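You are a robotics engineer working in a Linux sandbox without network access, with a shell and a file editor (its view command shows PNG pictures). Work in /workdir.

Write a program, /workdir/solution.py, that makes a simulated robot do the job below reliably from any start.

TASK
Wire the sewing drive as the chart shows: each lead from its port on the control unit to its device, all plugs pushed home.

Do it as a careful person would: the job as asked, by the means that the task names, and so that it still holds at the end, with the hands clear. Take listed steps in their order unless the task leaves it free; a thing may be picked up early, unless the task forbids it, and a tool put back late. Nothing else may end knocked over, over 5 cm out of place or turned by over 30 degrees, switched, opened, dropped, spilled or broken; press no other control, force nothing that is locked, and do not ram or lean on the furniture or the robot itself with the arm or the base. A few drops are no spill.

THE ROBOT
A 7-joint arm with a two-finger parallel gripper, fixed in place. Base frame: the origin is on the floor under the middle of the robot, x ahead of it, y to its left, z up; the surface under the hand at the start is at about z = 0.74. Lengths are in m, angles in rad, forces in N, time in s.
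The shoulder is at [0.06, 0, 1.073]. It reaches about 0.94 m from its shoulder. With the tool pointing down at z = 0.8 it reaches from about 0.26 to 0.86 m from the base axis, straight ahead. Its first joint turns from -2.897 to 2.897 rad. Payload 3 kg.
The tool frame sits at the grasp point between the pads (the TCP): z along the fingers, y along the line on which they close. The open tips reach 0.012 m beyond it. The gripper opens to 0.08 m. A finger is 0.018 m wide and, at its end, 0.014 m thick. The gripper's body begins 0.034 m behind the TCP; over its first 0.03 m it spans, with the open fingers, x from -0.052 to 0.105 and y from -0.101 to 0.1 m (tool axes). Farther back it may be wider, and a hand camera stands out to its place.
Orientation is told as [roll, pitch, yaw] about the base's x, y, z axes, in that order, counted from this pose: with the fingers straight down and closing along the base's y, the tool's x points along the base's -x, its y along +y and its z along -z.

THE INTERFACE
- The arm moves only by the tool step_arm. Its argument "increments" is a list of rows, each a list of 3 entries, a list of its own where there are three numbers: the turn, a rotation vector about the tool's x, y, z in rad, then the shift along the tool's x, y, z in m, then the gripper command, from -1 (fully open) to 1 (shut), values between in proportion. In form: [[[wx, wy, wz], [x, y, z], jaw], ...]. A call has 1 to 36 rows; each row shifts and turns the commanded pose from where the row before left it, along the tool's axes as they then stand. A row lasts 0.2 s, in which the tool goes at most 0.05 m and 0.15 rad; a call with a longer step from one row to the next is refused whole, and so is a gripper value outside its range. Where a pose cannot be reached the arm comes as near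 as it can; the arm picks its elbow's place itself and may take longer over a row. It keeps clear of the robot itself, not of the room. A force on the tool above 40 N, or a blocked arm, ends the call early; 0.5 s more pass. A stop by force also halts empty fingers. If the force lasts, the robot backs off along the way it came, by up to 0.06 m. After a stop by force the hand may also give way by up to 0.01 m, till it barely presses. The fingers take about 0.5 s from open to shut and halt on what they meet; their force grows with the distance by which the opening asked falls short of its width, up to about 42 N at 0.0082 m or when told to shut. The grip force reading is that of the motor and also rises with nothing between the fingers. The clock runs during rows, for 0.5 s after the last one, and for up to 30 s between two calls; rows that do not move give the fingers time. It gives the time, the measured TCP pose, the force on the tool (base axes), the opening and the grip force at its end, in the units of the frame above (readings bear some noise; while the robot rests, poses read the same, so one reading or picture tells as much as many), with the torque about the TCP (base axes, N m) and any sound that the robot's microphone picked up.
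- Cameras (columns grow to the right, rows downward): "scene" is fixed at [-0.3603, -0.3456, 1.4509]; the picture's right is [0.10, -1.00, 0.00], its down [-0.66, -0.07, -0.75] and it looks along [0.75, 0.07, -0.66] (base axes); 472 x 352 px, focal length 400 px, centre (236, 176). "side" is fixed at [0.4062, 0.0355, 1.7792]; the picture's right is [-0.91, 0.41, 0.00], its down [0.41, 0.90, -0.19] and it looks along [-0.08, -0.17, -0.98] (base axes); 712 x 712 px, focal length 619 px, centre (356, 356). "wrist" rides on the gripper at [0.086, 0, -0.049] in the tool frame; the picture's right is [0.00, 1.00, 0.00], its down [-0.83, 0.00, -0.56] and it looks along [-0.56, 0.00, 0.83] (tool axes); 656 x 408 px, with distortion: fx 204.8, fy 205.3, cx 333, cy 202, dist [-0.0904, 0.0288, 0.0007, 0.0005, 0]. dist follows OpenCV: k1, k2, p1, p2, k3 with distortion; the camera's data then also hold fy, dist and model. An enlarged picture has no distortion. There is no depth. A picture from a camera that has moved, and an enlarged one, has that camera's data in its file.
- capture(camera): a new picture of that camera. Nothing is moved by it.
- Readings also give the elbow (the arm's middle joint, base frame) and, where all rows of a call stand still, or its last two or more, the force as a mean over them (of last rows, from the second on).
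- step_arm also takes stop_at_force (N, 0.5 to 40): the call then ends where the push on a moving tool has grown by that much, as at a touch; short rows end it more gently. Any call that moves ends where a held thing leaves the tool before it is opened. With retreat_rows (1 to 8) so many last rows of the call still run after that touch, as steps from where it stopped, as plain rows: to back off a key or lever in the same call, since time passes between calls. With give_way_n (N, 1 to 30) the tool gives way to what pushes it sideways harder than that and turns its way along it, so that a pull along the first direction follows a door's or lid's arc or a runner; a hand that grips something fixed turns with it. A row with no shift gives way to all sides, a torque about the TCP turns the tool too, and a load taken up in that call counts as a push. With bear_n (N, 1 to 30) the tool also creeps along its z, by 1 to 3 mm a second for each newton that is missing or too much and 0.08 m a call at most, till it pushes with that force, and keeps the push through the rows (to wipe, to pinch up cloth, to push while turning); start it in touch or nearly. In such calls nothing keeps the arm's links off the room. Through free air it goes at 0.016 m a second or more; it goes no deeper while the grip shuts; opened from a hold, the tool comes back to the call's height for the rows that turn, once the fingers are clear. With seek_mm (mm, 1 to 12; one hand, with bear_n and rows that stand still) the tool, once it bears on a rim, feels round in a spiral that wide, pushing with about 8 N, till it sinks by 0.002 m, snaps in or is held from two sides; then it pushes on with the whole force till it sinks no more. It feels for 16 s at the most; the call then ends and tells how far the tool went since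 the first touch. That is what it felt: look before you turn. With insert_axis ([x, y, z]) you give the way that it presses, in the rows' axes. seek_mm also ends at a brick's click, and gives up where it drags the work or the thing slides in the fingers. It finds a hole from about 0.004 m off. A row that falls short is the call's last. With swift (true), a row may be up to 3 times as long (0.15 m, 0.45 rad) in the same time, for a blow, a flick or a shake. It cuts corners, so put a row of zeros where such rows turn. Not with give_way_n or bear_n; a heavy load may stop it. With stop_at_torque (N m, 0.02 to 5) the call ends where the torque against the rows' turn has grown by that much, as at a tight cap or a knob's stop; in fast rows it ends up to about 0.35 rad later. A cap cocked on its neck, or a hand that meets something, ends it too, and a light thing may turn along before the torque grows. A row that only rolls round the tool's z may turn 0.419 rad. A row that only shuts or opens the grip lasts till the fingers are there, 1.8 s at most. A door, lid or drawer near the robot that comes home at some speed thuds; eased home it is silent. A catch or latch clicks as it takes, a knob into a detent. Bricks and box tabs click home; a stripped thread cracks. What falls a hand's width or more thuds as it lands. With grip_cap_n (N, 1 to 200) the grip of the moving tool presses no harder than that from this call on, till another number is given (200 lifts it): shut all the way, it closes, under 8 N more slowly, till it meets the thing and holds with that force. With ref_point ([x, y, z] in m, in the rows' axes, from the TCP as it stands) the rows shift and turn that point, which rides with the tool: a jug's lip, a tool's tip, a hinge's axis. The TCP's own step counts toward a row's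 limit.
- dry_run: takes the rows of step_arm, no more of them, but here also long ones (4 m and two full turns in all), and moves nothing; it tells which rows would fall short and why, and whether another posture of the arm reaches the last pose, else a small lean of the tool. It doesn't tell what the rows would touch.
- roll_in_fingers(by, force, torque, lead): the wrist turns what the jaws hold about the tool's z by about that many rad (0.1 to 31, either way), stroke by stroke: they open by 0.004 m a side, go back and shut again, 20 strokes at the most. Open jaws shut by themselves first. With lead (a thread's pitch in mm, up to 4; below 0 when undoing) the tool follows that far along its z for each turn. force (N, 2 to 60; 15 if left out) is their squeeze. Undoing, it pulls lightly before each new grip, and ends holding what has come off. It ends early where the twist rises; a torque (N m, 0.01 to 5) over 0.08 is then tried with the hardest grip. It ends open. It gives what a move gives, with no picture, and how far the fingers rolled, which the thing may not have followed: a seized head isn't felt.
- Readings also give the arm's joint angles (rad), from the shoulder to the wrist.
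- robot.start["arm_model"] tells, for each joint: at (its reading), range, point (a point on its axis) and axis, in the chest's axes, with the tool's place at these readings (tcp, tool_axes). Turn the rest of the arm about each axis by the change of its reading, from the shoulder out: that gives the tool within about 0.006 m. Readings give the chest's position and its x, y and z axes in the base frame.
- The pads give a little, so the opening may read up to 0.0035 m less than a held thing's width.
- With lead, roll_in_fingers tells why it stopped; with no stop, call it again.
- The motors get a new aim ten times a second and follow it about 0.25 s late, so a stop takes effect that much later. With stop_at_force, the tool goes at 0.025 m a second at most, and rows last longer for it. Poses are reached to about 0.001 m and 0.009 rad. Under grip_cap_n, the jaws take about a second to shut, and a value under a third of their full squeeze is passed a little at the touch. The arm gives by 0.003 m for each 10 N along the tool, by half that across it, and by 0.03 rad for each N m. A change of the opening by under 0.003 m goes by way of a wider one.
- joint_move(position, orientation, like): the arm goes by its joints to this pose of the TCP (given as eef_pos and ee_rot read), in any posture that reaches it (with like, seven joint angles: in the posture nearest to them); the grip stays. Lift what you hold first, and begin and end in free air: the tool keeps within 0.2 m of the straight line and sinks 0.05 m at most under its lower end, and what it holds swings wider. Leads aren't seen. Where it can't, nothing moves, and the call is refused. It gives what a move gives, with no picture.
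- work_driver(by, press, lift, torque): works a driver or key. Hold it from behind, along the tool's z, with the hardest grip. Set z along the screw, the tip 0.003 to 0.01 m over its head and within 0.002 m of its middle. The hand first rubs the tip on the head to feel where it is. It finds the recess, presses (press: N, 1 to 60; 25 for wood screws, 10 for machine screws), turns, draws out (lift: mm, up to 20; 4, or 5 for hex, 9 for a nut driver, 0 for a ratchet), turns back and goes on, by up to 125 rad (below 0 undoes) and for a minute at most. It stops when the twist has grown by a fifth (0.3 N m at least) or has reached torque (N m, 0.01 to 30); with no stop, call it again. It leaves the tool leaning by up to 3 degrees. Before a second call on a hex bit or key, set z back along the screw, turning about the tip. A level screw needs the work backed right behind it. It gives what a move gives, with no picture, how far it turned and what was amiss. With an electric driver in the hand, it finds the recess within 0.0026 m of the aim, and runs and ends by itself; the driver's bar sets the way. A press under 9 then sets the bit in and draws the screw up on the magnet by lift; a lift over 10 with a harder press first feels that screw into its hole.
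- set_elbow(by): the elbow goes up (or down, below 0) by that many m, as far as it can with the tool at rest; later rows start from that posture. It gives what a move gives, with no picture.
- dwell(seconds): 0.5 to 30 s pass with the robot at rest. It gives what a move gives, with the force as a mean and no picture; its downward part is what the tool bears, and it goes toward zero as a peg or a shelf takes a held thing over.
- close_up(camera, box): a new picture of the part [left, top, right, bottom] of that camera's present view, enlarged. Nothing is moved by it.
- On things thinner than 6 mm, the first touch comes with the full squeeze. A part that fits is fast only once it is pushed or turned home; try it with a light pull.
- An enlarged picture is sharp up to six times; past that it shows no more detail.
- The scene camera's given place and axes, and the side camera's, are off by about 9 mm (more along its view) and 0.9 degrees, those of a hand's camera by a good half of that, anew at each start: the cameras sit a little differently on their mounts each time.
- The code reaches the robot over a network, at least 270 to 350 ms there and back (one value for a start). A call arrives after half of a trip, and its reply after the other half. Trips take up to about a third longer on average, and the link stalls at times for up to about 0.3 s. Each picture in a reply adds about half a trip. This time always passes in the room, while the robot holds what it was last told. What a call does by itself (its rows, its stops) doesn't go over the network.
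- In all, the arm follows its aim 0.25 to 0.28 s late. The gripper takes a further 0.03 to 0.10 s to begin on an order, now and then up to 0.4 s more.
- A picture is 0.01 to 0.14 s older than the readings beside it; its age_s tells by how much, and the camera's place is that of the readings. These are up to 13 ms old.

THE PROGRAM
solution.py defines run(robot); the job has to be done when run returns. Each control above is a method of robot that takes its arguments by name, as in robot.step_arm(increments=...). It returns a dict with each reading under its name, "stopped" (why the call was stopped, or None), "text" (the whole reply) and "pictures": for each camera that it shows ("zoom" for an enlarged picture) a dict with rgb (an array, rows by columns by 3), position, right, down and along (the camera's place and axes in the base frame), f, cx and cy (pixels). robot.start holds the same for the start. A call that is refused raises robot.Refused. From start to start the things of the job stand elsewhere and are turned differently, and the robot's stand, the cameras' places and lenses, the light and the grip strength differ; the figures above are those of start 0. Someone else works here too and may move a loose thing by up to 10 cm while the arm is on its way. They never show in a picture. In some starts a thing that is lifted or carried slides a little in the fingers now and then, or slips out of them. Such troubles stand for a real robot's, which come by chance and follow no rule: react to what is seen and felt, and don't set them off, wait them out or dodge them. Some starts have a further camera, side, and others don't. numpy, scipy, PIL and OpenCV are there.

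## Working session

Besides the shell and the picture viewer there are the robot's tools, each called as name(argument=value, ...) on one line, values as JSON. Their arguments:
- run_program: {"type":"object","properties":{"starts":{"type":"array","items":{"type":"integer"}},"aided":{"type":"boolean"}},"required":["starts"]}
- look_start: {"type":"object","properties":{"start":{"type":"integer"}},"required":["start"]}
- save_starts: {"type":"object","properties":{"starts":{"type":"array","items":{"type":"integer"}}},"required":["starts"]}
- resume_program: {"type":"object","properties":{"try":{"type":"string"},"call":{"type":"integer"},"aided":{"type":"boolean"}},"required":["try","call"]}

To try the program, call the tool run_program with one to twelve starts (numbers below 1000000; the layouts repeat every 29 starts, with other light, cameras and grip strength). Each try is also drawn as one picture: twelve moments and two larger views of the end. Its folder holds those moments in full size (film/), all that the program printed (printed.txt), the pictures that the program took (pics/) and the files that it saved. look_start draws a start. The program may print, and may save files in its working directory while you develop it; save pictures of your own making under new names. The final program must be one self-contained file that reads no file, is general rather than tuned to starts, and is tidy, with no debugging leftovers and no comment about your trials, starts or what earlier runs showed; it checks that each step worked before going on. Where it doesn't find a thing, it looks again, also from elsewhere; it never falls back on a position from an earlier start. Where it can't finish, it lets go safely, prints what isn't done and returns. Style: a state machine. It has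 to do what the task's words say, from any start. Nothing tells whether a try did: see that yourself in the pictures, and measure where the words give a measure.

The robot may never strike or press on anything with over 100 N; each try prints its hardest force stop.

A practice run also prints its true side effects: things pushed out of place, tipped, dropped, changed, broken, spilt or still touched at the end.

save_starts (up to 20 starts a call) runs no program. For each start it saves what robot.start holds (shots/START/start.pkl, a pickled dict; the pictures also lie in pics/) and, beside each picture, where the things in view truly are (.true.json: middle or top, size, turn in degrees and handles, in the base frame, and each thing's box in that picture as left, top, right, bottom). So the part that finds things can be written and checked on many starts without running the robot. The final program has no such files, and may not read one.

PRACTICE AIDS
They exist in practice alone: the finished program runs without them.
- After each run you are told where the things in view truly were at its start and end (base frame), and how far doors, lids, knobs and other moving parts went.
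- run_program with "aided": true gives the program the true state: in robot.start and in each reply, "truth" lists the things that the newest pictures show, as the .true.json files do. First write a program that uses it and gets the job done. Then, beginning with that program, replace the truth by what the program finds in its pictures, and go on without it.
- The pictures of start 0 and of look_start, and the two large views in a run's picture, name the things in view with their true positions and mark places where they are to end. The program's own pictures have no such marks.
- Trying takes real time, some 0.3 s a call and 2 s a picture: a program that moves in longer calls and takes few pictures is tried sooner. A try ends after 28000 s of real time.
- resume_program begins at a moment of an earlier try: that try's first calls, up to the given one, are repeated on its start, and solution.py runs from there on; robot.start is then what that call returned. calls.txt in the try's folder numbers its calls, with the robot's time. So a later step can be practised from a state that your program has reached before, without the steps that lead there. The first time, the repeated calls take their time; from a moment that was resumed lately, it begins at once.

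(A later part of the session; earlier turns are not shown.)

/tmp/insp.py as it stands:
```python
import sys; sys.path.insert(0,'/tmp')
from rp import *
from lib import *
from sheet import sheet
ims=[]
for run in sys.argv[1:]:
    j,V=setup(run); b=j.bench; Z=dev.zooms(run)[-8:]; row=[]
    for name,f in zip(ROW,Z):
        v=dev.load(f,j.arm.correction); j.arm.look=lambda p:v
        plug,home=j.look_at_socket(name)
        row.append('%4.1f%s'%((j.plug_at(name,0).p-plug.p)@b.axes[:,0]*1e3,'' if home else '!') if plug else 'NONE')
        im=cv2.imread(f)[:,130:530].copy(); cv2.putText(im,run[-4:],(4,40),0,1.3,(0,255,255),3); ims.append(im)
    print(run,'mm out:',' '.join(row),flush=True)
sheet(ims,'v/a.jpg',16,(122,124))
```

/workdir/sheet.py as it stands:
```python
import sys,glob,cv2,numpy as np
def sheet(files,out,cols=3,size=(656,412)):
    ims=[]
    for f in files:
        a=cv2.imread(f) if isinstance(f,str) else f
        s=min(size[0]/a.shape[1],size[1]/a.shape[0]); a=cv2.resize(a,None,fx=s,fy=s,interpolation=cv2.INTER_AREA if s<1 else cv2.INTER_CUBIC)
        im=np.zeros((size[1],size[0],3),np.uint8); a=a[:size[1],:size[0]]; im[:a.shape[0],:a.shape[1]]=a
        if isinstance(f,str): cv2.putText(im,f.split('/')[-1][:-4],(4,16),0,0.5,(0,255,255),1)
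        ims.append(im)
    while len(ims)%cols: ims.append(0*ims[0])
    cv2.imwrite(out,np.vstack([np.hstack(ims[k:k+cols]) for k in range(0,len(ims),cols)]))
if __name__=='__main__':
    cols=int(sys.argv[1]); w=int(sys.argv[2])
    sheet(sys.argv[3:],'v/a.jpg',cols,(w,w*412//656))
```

run_program(starts=[2067,2068,2069,2070,2071,2072,2073,2074,2075,2076,2077,2078])

```text
start 2067: the program ran to its end; ended at 739 s after 386 calls; force stops 0; side effects: none; picture: runs/050_start2067/film.png
truly, at the start (base frame, m): green lead middle [0.203, -0.249, 0.745]; green plug middle [0.302, -0.252, 0.748], turned -137.0 degrees; green plug middle [0.247, -0.362, 0.748], turned -129.0 degrees; yellow lead middle [0.394, -0.014, 0.743]; yellow plug middle [0.495, -0.062, 0.748], turned -151.0 degrees; yellow plug middle [0.381, -0.125, 0.748], turned -151.0 degrees; red lead middle [0.018, -0.482, 0.743]; red plug middle [0.131, -0.493, 0.748], turned -130.0 degrees; red plug middle [0.047, -0.592, 0.748], turned -130.0 degrees; blue lead middle [0.214, -0.256, 0.743]; blue plug middle [0.294, -0.333, 0.748], turned -169.0 degrees; blue plug middle [0.163, -0.358, 0.748], turned -173.0 degrees
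truly, at the end (base frame, m): green lead middle [0.366, -0.195, 0.775]; green plug middle [0.347, -0.325, 0.776], turned 45.0 degrees; green plug middle [0.495, -0.177, 0.776], turned 45.0 degrees; yellow lead middle [0.192, -0.36, 0.764]; yellow plug middle [0.315, -0.355, 0.776], turned -135.0 degrees; yellow plug middle [0.186, -0.483, 0.776], turned -135.0 degrees; red lead middle [0.297, -0.26, 0.762]; red plug middle [0.424, -0.248, 0.776], turned -135.0 degrees; red plug middle [0.285, -0.387, 0.776], turned -135.0 degrees; blue lead middle [0.126, -0.431, 0.766]; blue plug middle [0.253, -0.417, 0.776], turned -135.0 degrees; blue plug middle [0.112, -0.558, 0.776], turned -135.0 degrees; pink footbed middle [-0.049, -0.622, 0.762], turned -135.0 degrees; heel strap middle [0.039, -0.732, 0.771], turned -135.0 degrees; cork midsole middle [-0.113, -0.686, 0.766], turned -135.0 degrees; sole board middle [-0.113, -0.686, 0.75], turned -135.0 degrees

start 2068: the program ran to its end; ended at 638 s after 359 calls; force stops 0; side effects: none; picture: runs/050_start2068/film.png
truly, at the start (base frame, m): green lead middle [0.265, 0.264, 0.743]; green plug middle [0.32, 0.363, 0.748], turned -64.0 degrees; green plug middle [0.377, 0.246, 0.748], turned -64.0 degrees; yellow lead middle [0.046, 0.556, 0.743]; yellow plug middle [0.092, 0.657, 0.748], turned -60.0 degrees; yellow plug middle [0.157, 0.544, 0.748], turned -60.0 degrees; red lead middle [0.361, 0.116, 0.743]; red plug middle [0.422, 0.211, 0.748], turned -68.0 degrees; red plug middle [0.471, 0.09, 0.748], turned -68.0 degrees; blue lead middle [0.14, 0.343, 0.743]; blue plug middle [0.147, 0.454, 0.748], turned -40.0 degrees; blue plug middle [0.248, 0.372, 0.748], turned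 -40.0 degrees; pink footbed middle [0.587, 0.057, 0.762], turned -45.0 degrees; heel strap middle [0.696, 0.145, 0.771], turned -45.0 degrees; cork midsole middle [0.651, -0.007, 0.766], turned -45.0 degrees; sole board middle [0.651, -0.007, 0.75], turned -45.0 degrees
truly, at the end (base frame, m): green lead middle [0.16, 0.472, 0.766]; green plug middle [0.142, 0.601, 0.776], turned -45.0 degrees; green plug middle [0.29, 0.454, 0.776], turned -45.0 degrees; yellow lead middle [0.324, 0.299, 0.765]; yellow plug middle [0.319, 0.421, 0.776], turned -45.0 degrees; yellow plug middle [0.448, 0.293, 0.776], turned -45.0 degrees; red lead middle [0.224, 0.403, 0.763]; red plug middle [0.212, 0.531, 0.776], turned -45.0 degrees; red plug middle [0.352, 0.391, 0.776], turned -45.0 degrees; blue lead middle [0.395, 0.232, 0.767]; blue plug middle [0.382, 0.359, 0.776], turned -45.0 degrees; blue plug middle [0.522, 0.218, 0.777], turned -45.0 degrees; pink footbed middle [0.587, 0.057, 0.762], turned -45.0 degrees; heel strap middle [0.696, 0.145, 0.771], turned -45.0 degrees; cork midsole middle [0.651, -0.007, 0.766], turned -45.0 degrees; sole board middle [0.651, -0.007, 0.75], turned -45.0 degrees

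start 2069: the program ran to its end; ended at 800 s after 420 calls; force stops 0; side effects: none; picture: runs/050_start2069/film.png
truly, at the start (base frame, m): green lead middle [0.235, -0.248, 0.745]; green plug middle [0.345, -0.28, 0.748], turned -141.0 degrees; green plug middle [0.238, -0.362, 0.748], turned -141.0 degrees; yellow lead middle [0.382, 0.036, 0.742]; yellow plug middle [0.49, 0.011, 0.748], turned -139.0 degrees; yellow plug middle [0.392, -0.075, 0.748], turned -139.0 degrees; red lead middle [0.054, -0.325, 0.743]; red plug middle [0.158, -0.37, 0.748], turned -148.0 degrees; red plug middle [0.047, -0.438, 0.748], turned -148.0 degrees; blue lead middle [0.276, -0.224, 0.743]; blue plug middle [0.387, -0.234, 0.748], turned -132.0 degrees; blue plug middle [0.301, -0.332, 0.748], turned -131.0 degrees; wiring chart middle [0.649, -0.451, 0.873], turned -123.0 degrees
truly, at the end (base frame, m): green lead middle [0.437, -0.124, 0.765]; green plug middle [0.566, -0.106, 0.777], turned -135.0 degrees; green plug middle [0.418, -0.254, 0.776], turned -135.0 degrees; yellow lead middle [0.263, -0.289, 0.763]; yellow plug middle [0.386, -0.284, 0.776], turned -135.0 degrees; yellow plug middle [0.257, -0.413, 0.776], turned -135.0 degrees; red lead middle [0.368, -0.189, 0.761]; red plug middle [0.495, -0.177, 0.776], turned -134.0 degrees; red plug middle [0.356, -0.316, 0.776], turned -135.0 degrees; blue lead middle [0.198, -0.359, 0.765]; blue plug middle [0.324, -0.346, 0.776], turned -135.0 degrees; blue plug middle [0.183, -0.487, 0.776], turned -135.0 degrees; pink footbed middle [0.021, -0.551, 0.762], turned -135.0 degrees; heel strap middle [0.109, -0.661, 0.771], turned -135.0 degrees; cork midsole middle [-0.043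, -0.615, 0.766], turned -135.0 degrees; sole board middle [-0.042, -0.615, 0.75], turned -135.0 degrees

start 2070: the program ran to its end; ended at 670 s after 379 calls; force stops 0; side effects: none; picture: runs/050_start2070/film.png
truly, at the start (base frame, m): green lead middle [0.2, 0.322, 0.745]; green plug middle [0.162, 0.43, 0.748], turned -15.0 degrees; green plug middle [0.288, 0.393, 0.748], turned -16.0 degrees; yellow lead middle [-0.026, 0.571, 0.743]; yellow plug middle [0.014, 0.675, 0.748], turned -57.0 degrees; yellow plug middle [0.085, 0.567, 0.748], turned -57.0 degrees; red lead middle [0.261, 0.194, 0.743]; red plug middle [0.326, 0.286, 0.748], turned -70.0 degrees; red plug middle [0.37, 0.164, 0.748], turned -70.0 degrees; blue lead middle [0.116, 0.402, 0.743]; blue plug middle [0.137, 0.511, 0.748], turned -47.0 degrees; blue plug middle [0.226, 0.416, 0.748], turned -47.0 degrees
truly, at the end (base frame, m): green lead middle [0.124, 0.507, 0.764]; green plug middle [0.106, 0.637, 0.776], turned -45.0 degrees; green plug middle [0.254, 0.489, 0.776], turned -45.0 degrees; yellow lead middle [0.29, 0.334, 0.763]; yellow plug middle [0.284, 0.457, 0.776], turned -45.0 degrees; yellow plug middle [0.413, 0.328, 0.776], turned -45.0 degrees; red lead middle [0.19, 0.439, 0.759]; red plug middle [0.177, 0.566, 0.776], turned -45.0 degrees; red plug middle [0.316, 0.427, 0.776], turned -45.0 degrees; blue lead middle [0.36, 0.267, 0.766]; blue plug middle [0.346, 0.394, 0.776], turned -44.0 degrees; blue plug middle [0.487, 0.253, 0.776], turned -45.0 degrees; pink footbed middle [0.551, 0.092, 0.762], turned -45.0 degrees; heel strap middle [0.661, 0.18, 0.771], turned -45.0 degrees; cork midsole middle [0.615, 0.028,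 0.766], turned -45.0 degrees; sole board middle [0.615, 0.028, 0.75], turned -45.0 degrees

start 2071: the program ran to its end; ended at 652 s after 363 calls; force stops 0; side effects: none; picture: runs/050_start2071/film.png
truly, at the start (base frame, m): green lead middle [0.3, 0.17, 0.743]; green plug middle [0.312, 0.283, 0.748], turned -41.0 degrees; green plug middle [0.41, 0.197, 0.748], turned -41.0 degrees; yellow lead middle [0.1, 0.455, 0.743]; yellow plug middle [0.075, 0.563, 0.748], turned -23.0 degrees; yellow plug middle [0.195, 0.514, 0.748], turned -23.0 degrees; red lead middle [0.437, 0.043, 0.743]; red plug middle [0.462, 0.153, 0.748], turned -47.0 degrees; red plug middle [0.55, 0.057, 0.748], turned -47.0 degrees; blue lead middle [0.196, 0.362, 0.743]; blue plug middle [0.232, 0.468, 0.748], turned -55.0 degrees; blue plug middle [0.307, 0.362, 0.748], turned -55.0 degrees; pink footbed middle [0.622, 0.021, 0.762], turned -45.0 degrees
truly, at the end (base frame, m): green lead middle [0.196, 0.437, 0.764]; green plug middle [0.177, 0.566, 0.776], turned -45.0 degrees; green plug middle [0.325, 0.418, 0.776], turned -45.0 degrees; yellow lead middle [0.36, 0.263, 0.764]; yellow plug middle [0.355, 0.386, 0.776], turned -45.0 degrees; yellow plug middle [0.483, 0.257, 0.776], turned -45.0 degrees; red lead middle [0.26, 0.368, 0.761]; red plug middle [0.248, 0.495, 0.776], turned -44.0 degrees; red plug middle [0.387, 0.356, 0.776], turned -45.0 degrees; blue lead middle [0.43, 0.197, 0.766]; blue plug middle [0.417, 0.324, 0.776], turned -45.0 degrees; blue plug middle [0.558, 0.183, 0.776], turned -45.0 degrees; pink footbed middle [0.622, 0.021, 0.762], turned -45.0 degrees; heel strap middle [0.732, 0.109, 0.771], turned -45.0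 degrees; cork midsole middle [0.686, -0.043, 0.766], turned -45.0 degrees; sole board middle [0.686, -0.042, 0.75], turned -45.0 degrees

start 2072: the program ran to its end; ended at 720 s after 394 calls; force stops 0; side effects: none; picture: runs/050_start2072/film.png
truly, at the start (base frame, m): green lead middle [0.282, 0.208, 0.744]; green plug middle [0.292, 0.321, 0.748], turned -40.0 degrees; green plug middle [0.391, 0.237, 0.748], turned -40.0 degrees; yellow lead middle [0.073, 0.359, 0.743]; yellow plug middle [0.067, 0.47, 0.748], turned -33.0 degrees; yellow plug middle [0.177, 0.4, 0.748], turned -33.0 degrees; red lead middle [0.445, 0.113, 0.743]; red plug middle [0.453, 0.226, 0.748], turned -39.0 degrees; red plug middle [0.554, 0.144, 0.748], turned -39.0 degrees; blue lead middle [0.225, 0.258, 0.743]; blue plug middle [0.233, 0.369, 0.748], turned -40.0 degrees; blue plug middle [0.333, 0.286, 0.748], turned -40.0 degrees
truly, at the end (base frame, m): green lead middle [0.231, 0.401, 0.765]; green plug middle [0.212, 0.53, 0.776], turned -44.0 degrees; green plug middle [0.36, 0.383, 0.776], turned -45.0 degrees; yellow lead middle [0.395, 0.228, 0.764]; yellow plug middle [0.39, 0.35, 0.776], turned -45.0 degrees; yellow plug middle [0.519, 0.222, 0.776], turned -45.0 degrees; red lead middle [0.295, 0.333, 0.761]; red plug middle [0.283, 0.46, 0.776], turned -45.0 degrees; red plug middle [0.422, 0.321, 0.776], turned -45.0 degrees; blue lead middle [0.467, 0.161, 0.766]; blue plug middle [0.452, 0.288, 0.777], turned -45.0 degrees; blue plug middle [0.593, 0.148, 0.776], turned -45.0 degrees; pink footbed middle [0.657, -0.014, 0.762], turned -45.0 degrees; heel strap middle [0.767, 0.074, 0.771], turned -45.0 degrees; cork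 midsole middle [0.721, -0.078, 0.766], turned -45.0 degrees; sole board middle [0.721, -0.078, 0.75], turned -45.0 degrees

start 2073: the program ran to its end; ended at 674 s after 367 calls; force stops 0; side effects: none; picture: runs/050_start2073/film.png
truly, at the start (base frame, m): green lead middle [0.337, 0.153, 0.743]; green plug middle [0.299, 0.26, 0.748], turned -16.0 degrees; green plug middle [0.425, 0.225, 0.748], turned -16.0 degrees; yellow lead middle [0.074, 0.417, 0.743]; yellow plug middle [0.056, 0.528, 0.748], turned -26.0 degrees; yellow plug middle [0.172, 0.47, 0.748], turned -26.0 degrees; red lead middle [0.406, 0.048, 0.743]; red plug middle [0.432, 0.158, 0.748], turned -48.0 degrees; red plug middle [0.519, 0.061, 0.748], turned -48.0 degrees; blue lead middle [0.244, 0.29, 0.743]; blue plug middle [0.232, 0.389, 0.748], turned -21.0 degrees; blue plug middle [0.353, 0.342, 0.748], turned -21.0 degrees
truly, at the end (base frame, m): green lead middle [0.195, 0.436, 0.767]; green plug middle [0.177, 0.566, 0.776], turned -45.0 degrees; green plug middle [0.325, 0.418, 0.776], turned -45.0 degrees; yellow lead middle [0.36, 0.263, 0.764]; yellow plug middle [0.355, 0.386, 0.776], turned -45.0 degrees; yellow plug middle [0.483, 0.257, 0.776], turned -45.0 degrees; red lead middle [0.259, 0.368, 0.763]; red plug middle [0.248, 0.495, 0.776], turned -45.0 degrees; red plug middle [0.387, 0.356, 0.776], turned -45.0 degrees; blue lead middle [0.425, 0.205, 0.763]; blue plug middle [0.417, 0.324, 0.776], turned -45.0 degrees; blue plug middle [0.557, 0.183, 0.775], turned -45.0 degrees; pink footbed middle [0.622, 0.021, 0.762], turned -45.0 degrees; heel strap middle [0.732, 0.109, 0.771], turned -45.0 degrees; cork midsole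 middle [0.686, -0.043, 0.766], turned -45.0 degrees; sole board middle [0.686, -0.042, 0.75], turned -45.0 degrees

start 2074: the program ran to its end; ended at 630 s after 343 calls; force stops 0; side effects: none; picture: runs/050_start2074/film.png
truly, at the start (base frame, m): green lead middle [0.317, 0.207, 0.744]; green plug middle [0.341, 0.319, 0.748], turned -45.0 degrees; green plug middle [0.428, 0.222, 0.748], turned -48.0 degrees; yellow lead middle [0.139, 0.401, 0.743]; yellow plug middle [0.132, 0.513, 0.748], turned -32.0 degrees; yellow plug middle [0.242, 0.443, 0.748], turned -32.0 degrees; red lead middle [0.503, -0.024, 0.743]; red plug middle [0.53, 0.085, 0.748], turned -49.0 degrees; red plug middle [0.615, -0.013, 0.748], turned -49.0 degrees; blue lead middle [0.297, 0.262, 0.743]; blue plug middle [0.301, 0.374, 0.748], turned -37.0 degrees; blue plug middle [0.404, 0.295, 0.748], turned -37.0 degrees
truly, at the end (base frame, m): green lead middle [0.266, 0.366, 0.766]; green plug middle [0.248, 0.495, 0.776], turned -45.0 degrees; green plug middle [0.396, 0.348, 0.776], turned -45.0 degrees; yellow lead middle [0.431, 0.192, 0.764]; yellow plug middle [0.426, 0.315, 0.776], turned -45.0 degrees; yellow plug middle [0.554, 0.186, 0.776], turned -45.0 degrees; red lead middle [0.33, 0.297, 0.763]; red plug middle [0.318, 0.425, 0.776], turned -45.0 degrees; red plug middle [0.458, 0.285, 0.776], turned -45.0 degrees; blue lead middle [0.501, 0.126, 0.766]; blue plug middle [0.488, 0.253, 0.776], turned -45.0 degrees; blue plug middle [0.628, 0.112, 0.776], turned -45.0 degrees; pink footbed middle [0.693, -0.049, 0.762], turned -45.0 degrees; heel strap middle [0.802, 0.039, 0.771], turned -45.0 degrees; cork midsole middle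 [0.757, -0.113, 0.766], turned -45.0 degrees; sole board middle [0.757, -0.113, 0.75], turned -45.0 degrees

start 2075: the program ran to its end; ended at 677 s after 372 calls; force stops 0; side effects: none; picture: runs/050_start2075/film.png
truly, at the start (base frame, m): green lead middle [0.205, 0.33, 0.743]; green plug middle [0.25, 0.434, 0.748], turned -56.0 degrees; green plug middle [0.317, 0.323, 0.748], turned -59.0 degrees; yellow lead middle [0.009, 0.405, 0.742]; yellow plug middle [0.013, 0.517, 0.748], turned -38.0 degrees; yellow plug middle [0.116, 0.437, 0.748], turned -38.0 degrees; red lead middle [0.442, 0.059, 0.743]; red plug middle [0.421, 0.17, 0.748], turned -25.0 degrees; red plug middle [0.539, 0.115, 0.748], turned -25.0 degrees; blue lead middle [0.198, 0.354, 0.745]; blue plug middle [0.212, 0.464, 0.748], turned -42.0 degrees; blue plug middle [0.306, 0.379, 0.748], turned -44.0 degrees; pink footbed middle [0.587, 0.057, 0.762], turned -45.0 degrees; heel strap middle [0.696, 0.145, 0.771], turned -45.0 degrees; wiring chart middle [0.479, 0.666, 0.873], turned -53.0 degrees
truly, at the end (base frame, m): green lead middle [0.16, 0.472, 0.766]; green plug middle [0.142, 0.601, 0.776], turned -45.0 degrees; green plug middle [0.289, 0.454, 0.776], turned -45.0 degrees; yellow lead middle [0.324, 0.299, 0.764]; yellow plug middle [0.319, 0.421, 0.776], turned -45.0 degrees; yellow plug middle [0.448, 0.293, 0.776], turned -45.0 degrees; red lead middle [0.224, 0.403, 0.763]; red plug middle [0.212, 0.531, 0.776], turned -45.0 degrees; red plug middle [0.351, 0.392, 0.776], turned -45.0 degrees; blue lead middle [0.397, 0.232, 0.766]; blue plug middle [0.382, 0.359, 0.776], turned -45.0 degrees; blue plug middle [0.522,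 0.218, 0.776], turned -45.0 degrees; pink footbed middle [0.587, 0.057, 0.762], turned -45.0 degrees; heel strap middle [0.696, 0.145, 0.771], turned -45.0 degrees; cork midsole middle [0.651, -0.007, 0.766], turned -45.0 degrees; sole board middle [0.651, -0.007, 0.75], turned -45.0 degrees

start 2076: the program ran to its end; ended at 652 s after 363 calls; force stops 0; side effects: none; picture: runs/050_start2076/film.png
truly, at the start (base frame, m): green lead middle [0.397, 0.226, 0.743]; green plug middle [0.443, 0.329, 0.748], turned -59.0 degrees; green plug middle [0.51, 0.218, 0.748], turned -59.0 degrees; yellow lead middle [0.192, 0.369, 0.744]; yellow plug middle [0.22, 0.475, 0.748], turned -48.0 degrees; yellow plug middle [0.305, 0.379, 0.748], turned -52.0 degrees; red lead middle [0.523, 0.019, 0.743]; red plug middle [0.48, 0.123, 0.748], turned -13.0 degrees; red plug middle [0.607, 0.095, 0.748], turned -13.0 degrees; blue lead middle [0.262, 0.325, 0.743]; blue plug middle [0.278, 0.435, 0.748], turned -43.0 degrees; blue plug middle [0.371, 0.345, 0.748], turned -45.0 degrees; wiring chart middle [0.675, 0.586, 0.873], turned -41.0 degrees
truly, at the end (base frame, m): green lead middle [0.266, 0.436, 0.766]; green plug middle [0.248, 0.566, 0.776], turned -45.0 degrees; green plug middle [0.396, 0.418, 0.776], turned -45.0 degrees; yellow lead middle [0.431, 0.263, 0.764]; yellow plug middle [0.425, 0.386, 0.776], turned -45.0 degrees; yellow plug middle [0.554, 0.257, 0.776], turned -45.0 degrees; red lead middle [0.33, 0.368, 0.763]; red plug middle [0.318, 0.495, 0.776], turned -44.0 degrees; red plug middle [0.458, 0.356, 0.776], turned -45.0 degrees; blue lead middle [0.501, 0.197, 0.766]; blue plug middle [0.488, 0.324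, 0.776], turned -45.0 degrees; blue plug middle [0.628, 0.183, 0.776], turned -45.0 degrees; pink footbed middle [0.693, 0.021, 0.762], turned -45.0 degrees; heel strap middle [0.802, 0.109, 0.771], turned -45.0 degrees; cork midsole middle [0.757, -0.043, 0.766], turned -45.0 degrees; sole board middle [0.757, -0.042, 0.75], turned -45.0 degrees

start 2077: the program ran to its end; ended at 606 s after 343 calls; force stops 0; side effects: none; picture: runs/050_start2077/film.png
truly, at the start (base frame, m): green lead middle [0.406, 0.155, 0.743]; green plug middle [0.437, 0.264, 0.748], turned -51.0 degrees; green plug middle [0.519, 0.163, 0.748], turned -51.0 degrees; yellow lead middle [0.238, 0.287, 0.744]; yellow plug middle [0.255, 0.397, 0.748], turned -44.0 degrees; yellow plug middle [0.348, 0.306, 0.748], turned -45.0 degrees; red lead middle [0.551, -0.004, 0.743]; red plug middle [0.558, 0.108, 0.748], turned -39.0 degrees; red plug middle [0.66, 0.027, 0.748], turned -39.0 degrees; blue lead middle [0.316, 0.293, 0.743]; blue plug middle [0.32, 0.405, 0.748], turned -38.0 degrees; blue plug middle [0.423, 0.325, 0.748], turned -38.0 degrees
truly, at the end (base frame, m): green lead middle [0.301, 0.401, 0.765]; green plug middle [0.283, 0.531, 0.776], turned -45.0 degrees; green plug middle [0.431, 0.383, 0.776], turned -45.0 degrees; yellow lead middle [0.466, 0.228, 0.763]; yellow plug middle [0.461, 0.35, 0.776], turned -45.0 degrees; yellow plug middle [0.589, 0.222, 0.776], turned -45.0 degrees; red lead middle [0.366, 0.334, 0.761]; red plug middle [0.354, 0.46, 0.776], turned -45.0 degrees; red plug middle [0.493, 0.321, 0.776], turned -45.0 degrees; blue lead middle [0.537, 0.161, 0.766]; blue plug middle [0.523, 0.288, 0.776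], turned -44.0 degrees; blue plug middle [0.664, 0.148, 0.776], turned -46.0 degrees; pink footbed middle [0.728, -0.014, 0.762], turned -45.0 degrees; heel strap middle [0.838, 0.074, 0.771], turned -45.0 degrees; cork midsole middle [0.792, -0.078, 0.766], turned -45.0 degrees; sole board middle [0.792, -0.078, 0.75], turned -45.0 degrees

start 2078: the program ran to its end; ended at 627 s after 358 calls; force stops 0; side effects: none; picture: runs/050_start2078/film.png
truly, at the start (base frame, m): green lead middle [0.393, 0.135, 0.743]; green plug middle [0.356, 0.241, 0.748], turned -16.0 degrees; green plug middle [0.481, 0.206, 0.748], turned -16.0 degrees; yellow lead middle [0.112, 0.445, 0.743]; yellow plug middle [0.141, 0.553, 0.748], turned -51.0 degrees; yellow plug middle [0.224, 0.453, 0.748], turned -51.0 degrees; red lead middle [0.493, -0.012, 0.743]; red plug middle [0.493, 0.101, 0.748], turned -35.0 degrees; red plug middle [0.599, 0.026, 0.748], turned -35.0 degrees; blue lead middle [0.219, 0.331, 0.743]; blue plug middle [0.267, 0.432, 0.748], turned -61.0 degrees; blue plug middle [0.33, 0.318, 0.748], turned -61.0 degrees; wiring chart middle [0.638, 0.545, 0.873], turned -48.0 degrees
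truly, at the end (base frame, m): green lead middle [0.231, 0.401, 0.766]; green plug middle [0.213, 0.53, 0.776], turned -45.0 degrees; green plug middle [0.36, 0.383, 0.776], turned -45.0 degrees; yellow lead middle [0.395, 0.228, 0.764]; yellow plug middle [0.39, 0.351, 0.776], turned -45.0 degrees; yellow plug middle [0.519, 0.222, 0.776], turned -45.0 degrees; red lead middle [0.295, 0.333, 0.762]; red plug middle [0.283, 0.46, 0.776], turned -45.0 degrees; red plug middle [0.422, 0.321, 0.776], turned -45.0 degrees; blue lead middle [0.466, 0.161, 0.766]; blue plug middle [0.452, 0.288, 0.776], turned -45.0 degrees; blue plug middle [0.593, 0.148, 0.776], turned -45.0 degrees; pink footbed middle [0.657, -0.014, 0.762], turned -45.0 degrees; heel strap middle [0.767, 0.074, 0.771], turned -45.0 degrees; cork midsole middle [0.721, -0.078, 0.766], turned -45.0 degrees; sole board middle [0.721, -0.078, 0.75], turned -45.0 degrees
```

```bash
cd /workdir && timeout 570 python3 /tmp/insp.py runs/050_start20{67,68,69,70,71,72,73,74,75,76,77,78}
```

```text
runs/050_start2067 mm out: -0.5 -0.5 -0.5 -0.9 -0.7 -0.1 -0.9  0.2
runs/050_start2068 mm out: -0.6 -0.4 -0.4 -0.7 -0.5  0.0 -1.1  0.1
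runs/050_start2069 mm out: -0.0 -0.7 -0.1 -1.1 -0.7  0.1 -1.0 -0.1
runs/050_start2070 mm out: -0.2 -0.2 -0.1 -1.1 -0.5  0.0 -0.8  0.4
runs/050_start2071 mm out: -0.2 -0.9 -0.1 -1.2 -0.8  0.1 -1.4 -0.2
runs/050_start2072 mm out: -0.1 -0.8 -0.0 -0.5 -0.4 -0.0 -0.5 -0.3
runs/050_start2073 mm out: -0.5 -0.1 -0.6 -0.8 -0.7 -0.1 -0.9  0.8
runs/050_start2074 mm out:  0.5 -0.6 -0.1 -0.8 -1.0 -0.2 -0.8 -0.1
runs/050_start2075 mm out: -0.2 -0.5 -0.0 -1.0 -0.6 -0.3 -0.9  0.1
runs/050_start2076 mm out: -0.3 -0.6 -0.3 -0.7 -0.6 -0.3 -0.6  0.2
runs/050_start2077 mm out:  0.2 -0.7 -0.2 -1.1 -0.5 -0.2 -0.9  0.2
runs/050_start2078 mm out:  0.2 -0.7 -0.0 -0.5 -0.7 -0.4 -0.5 -0.1
```

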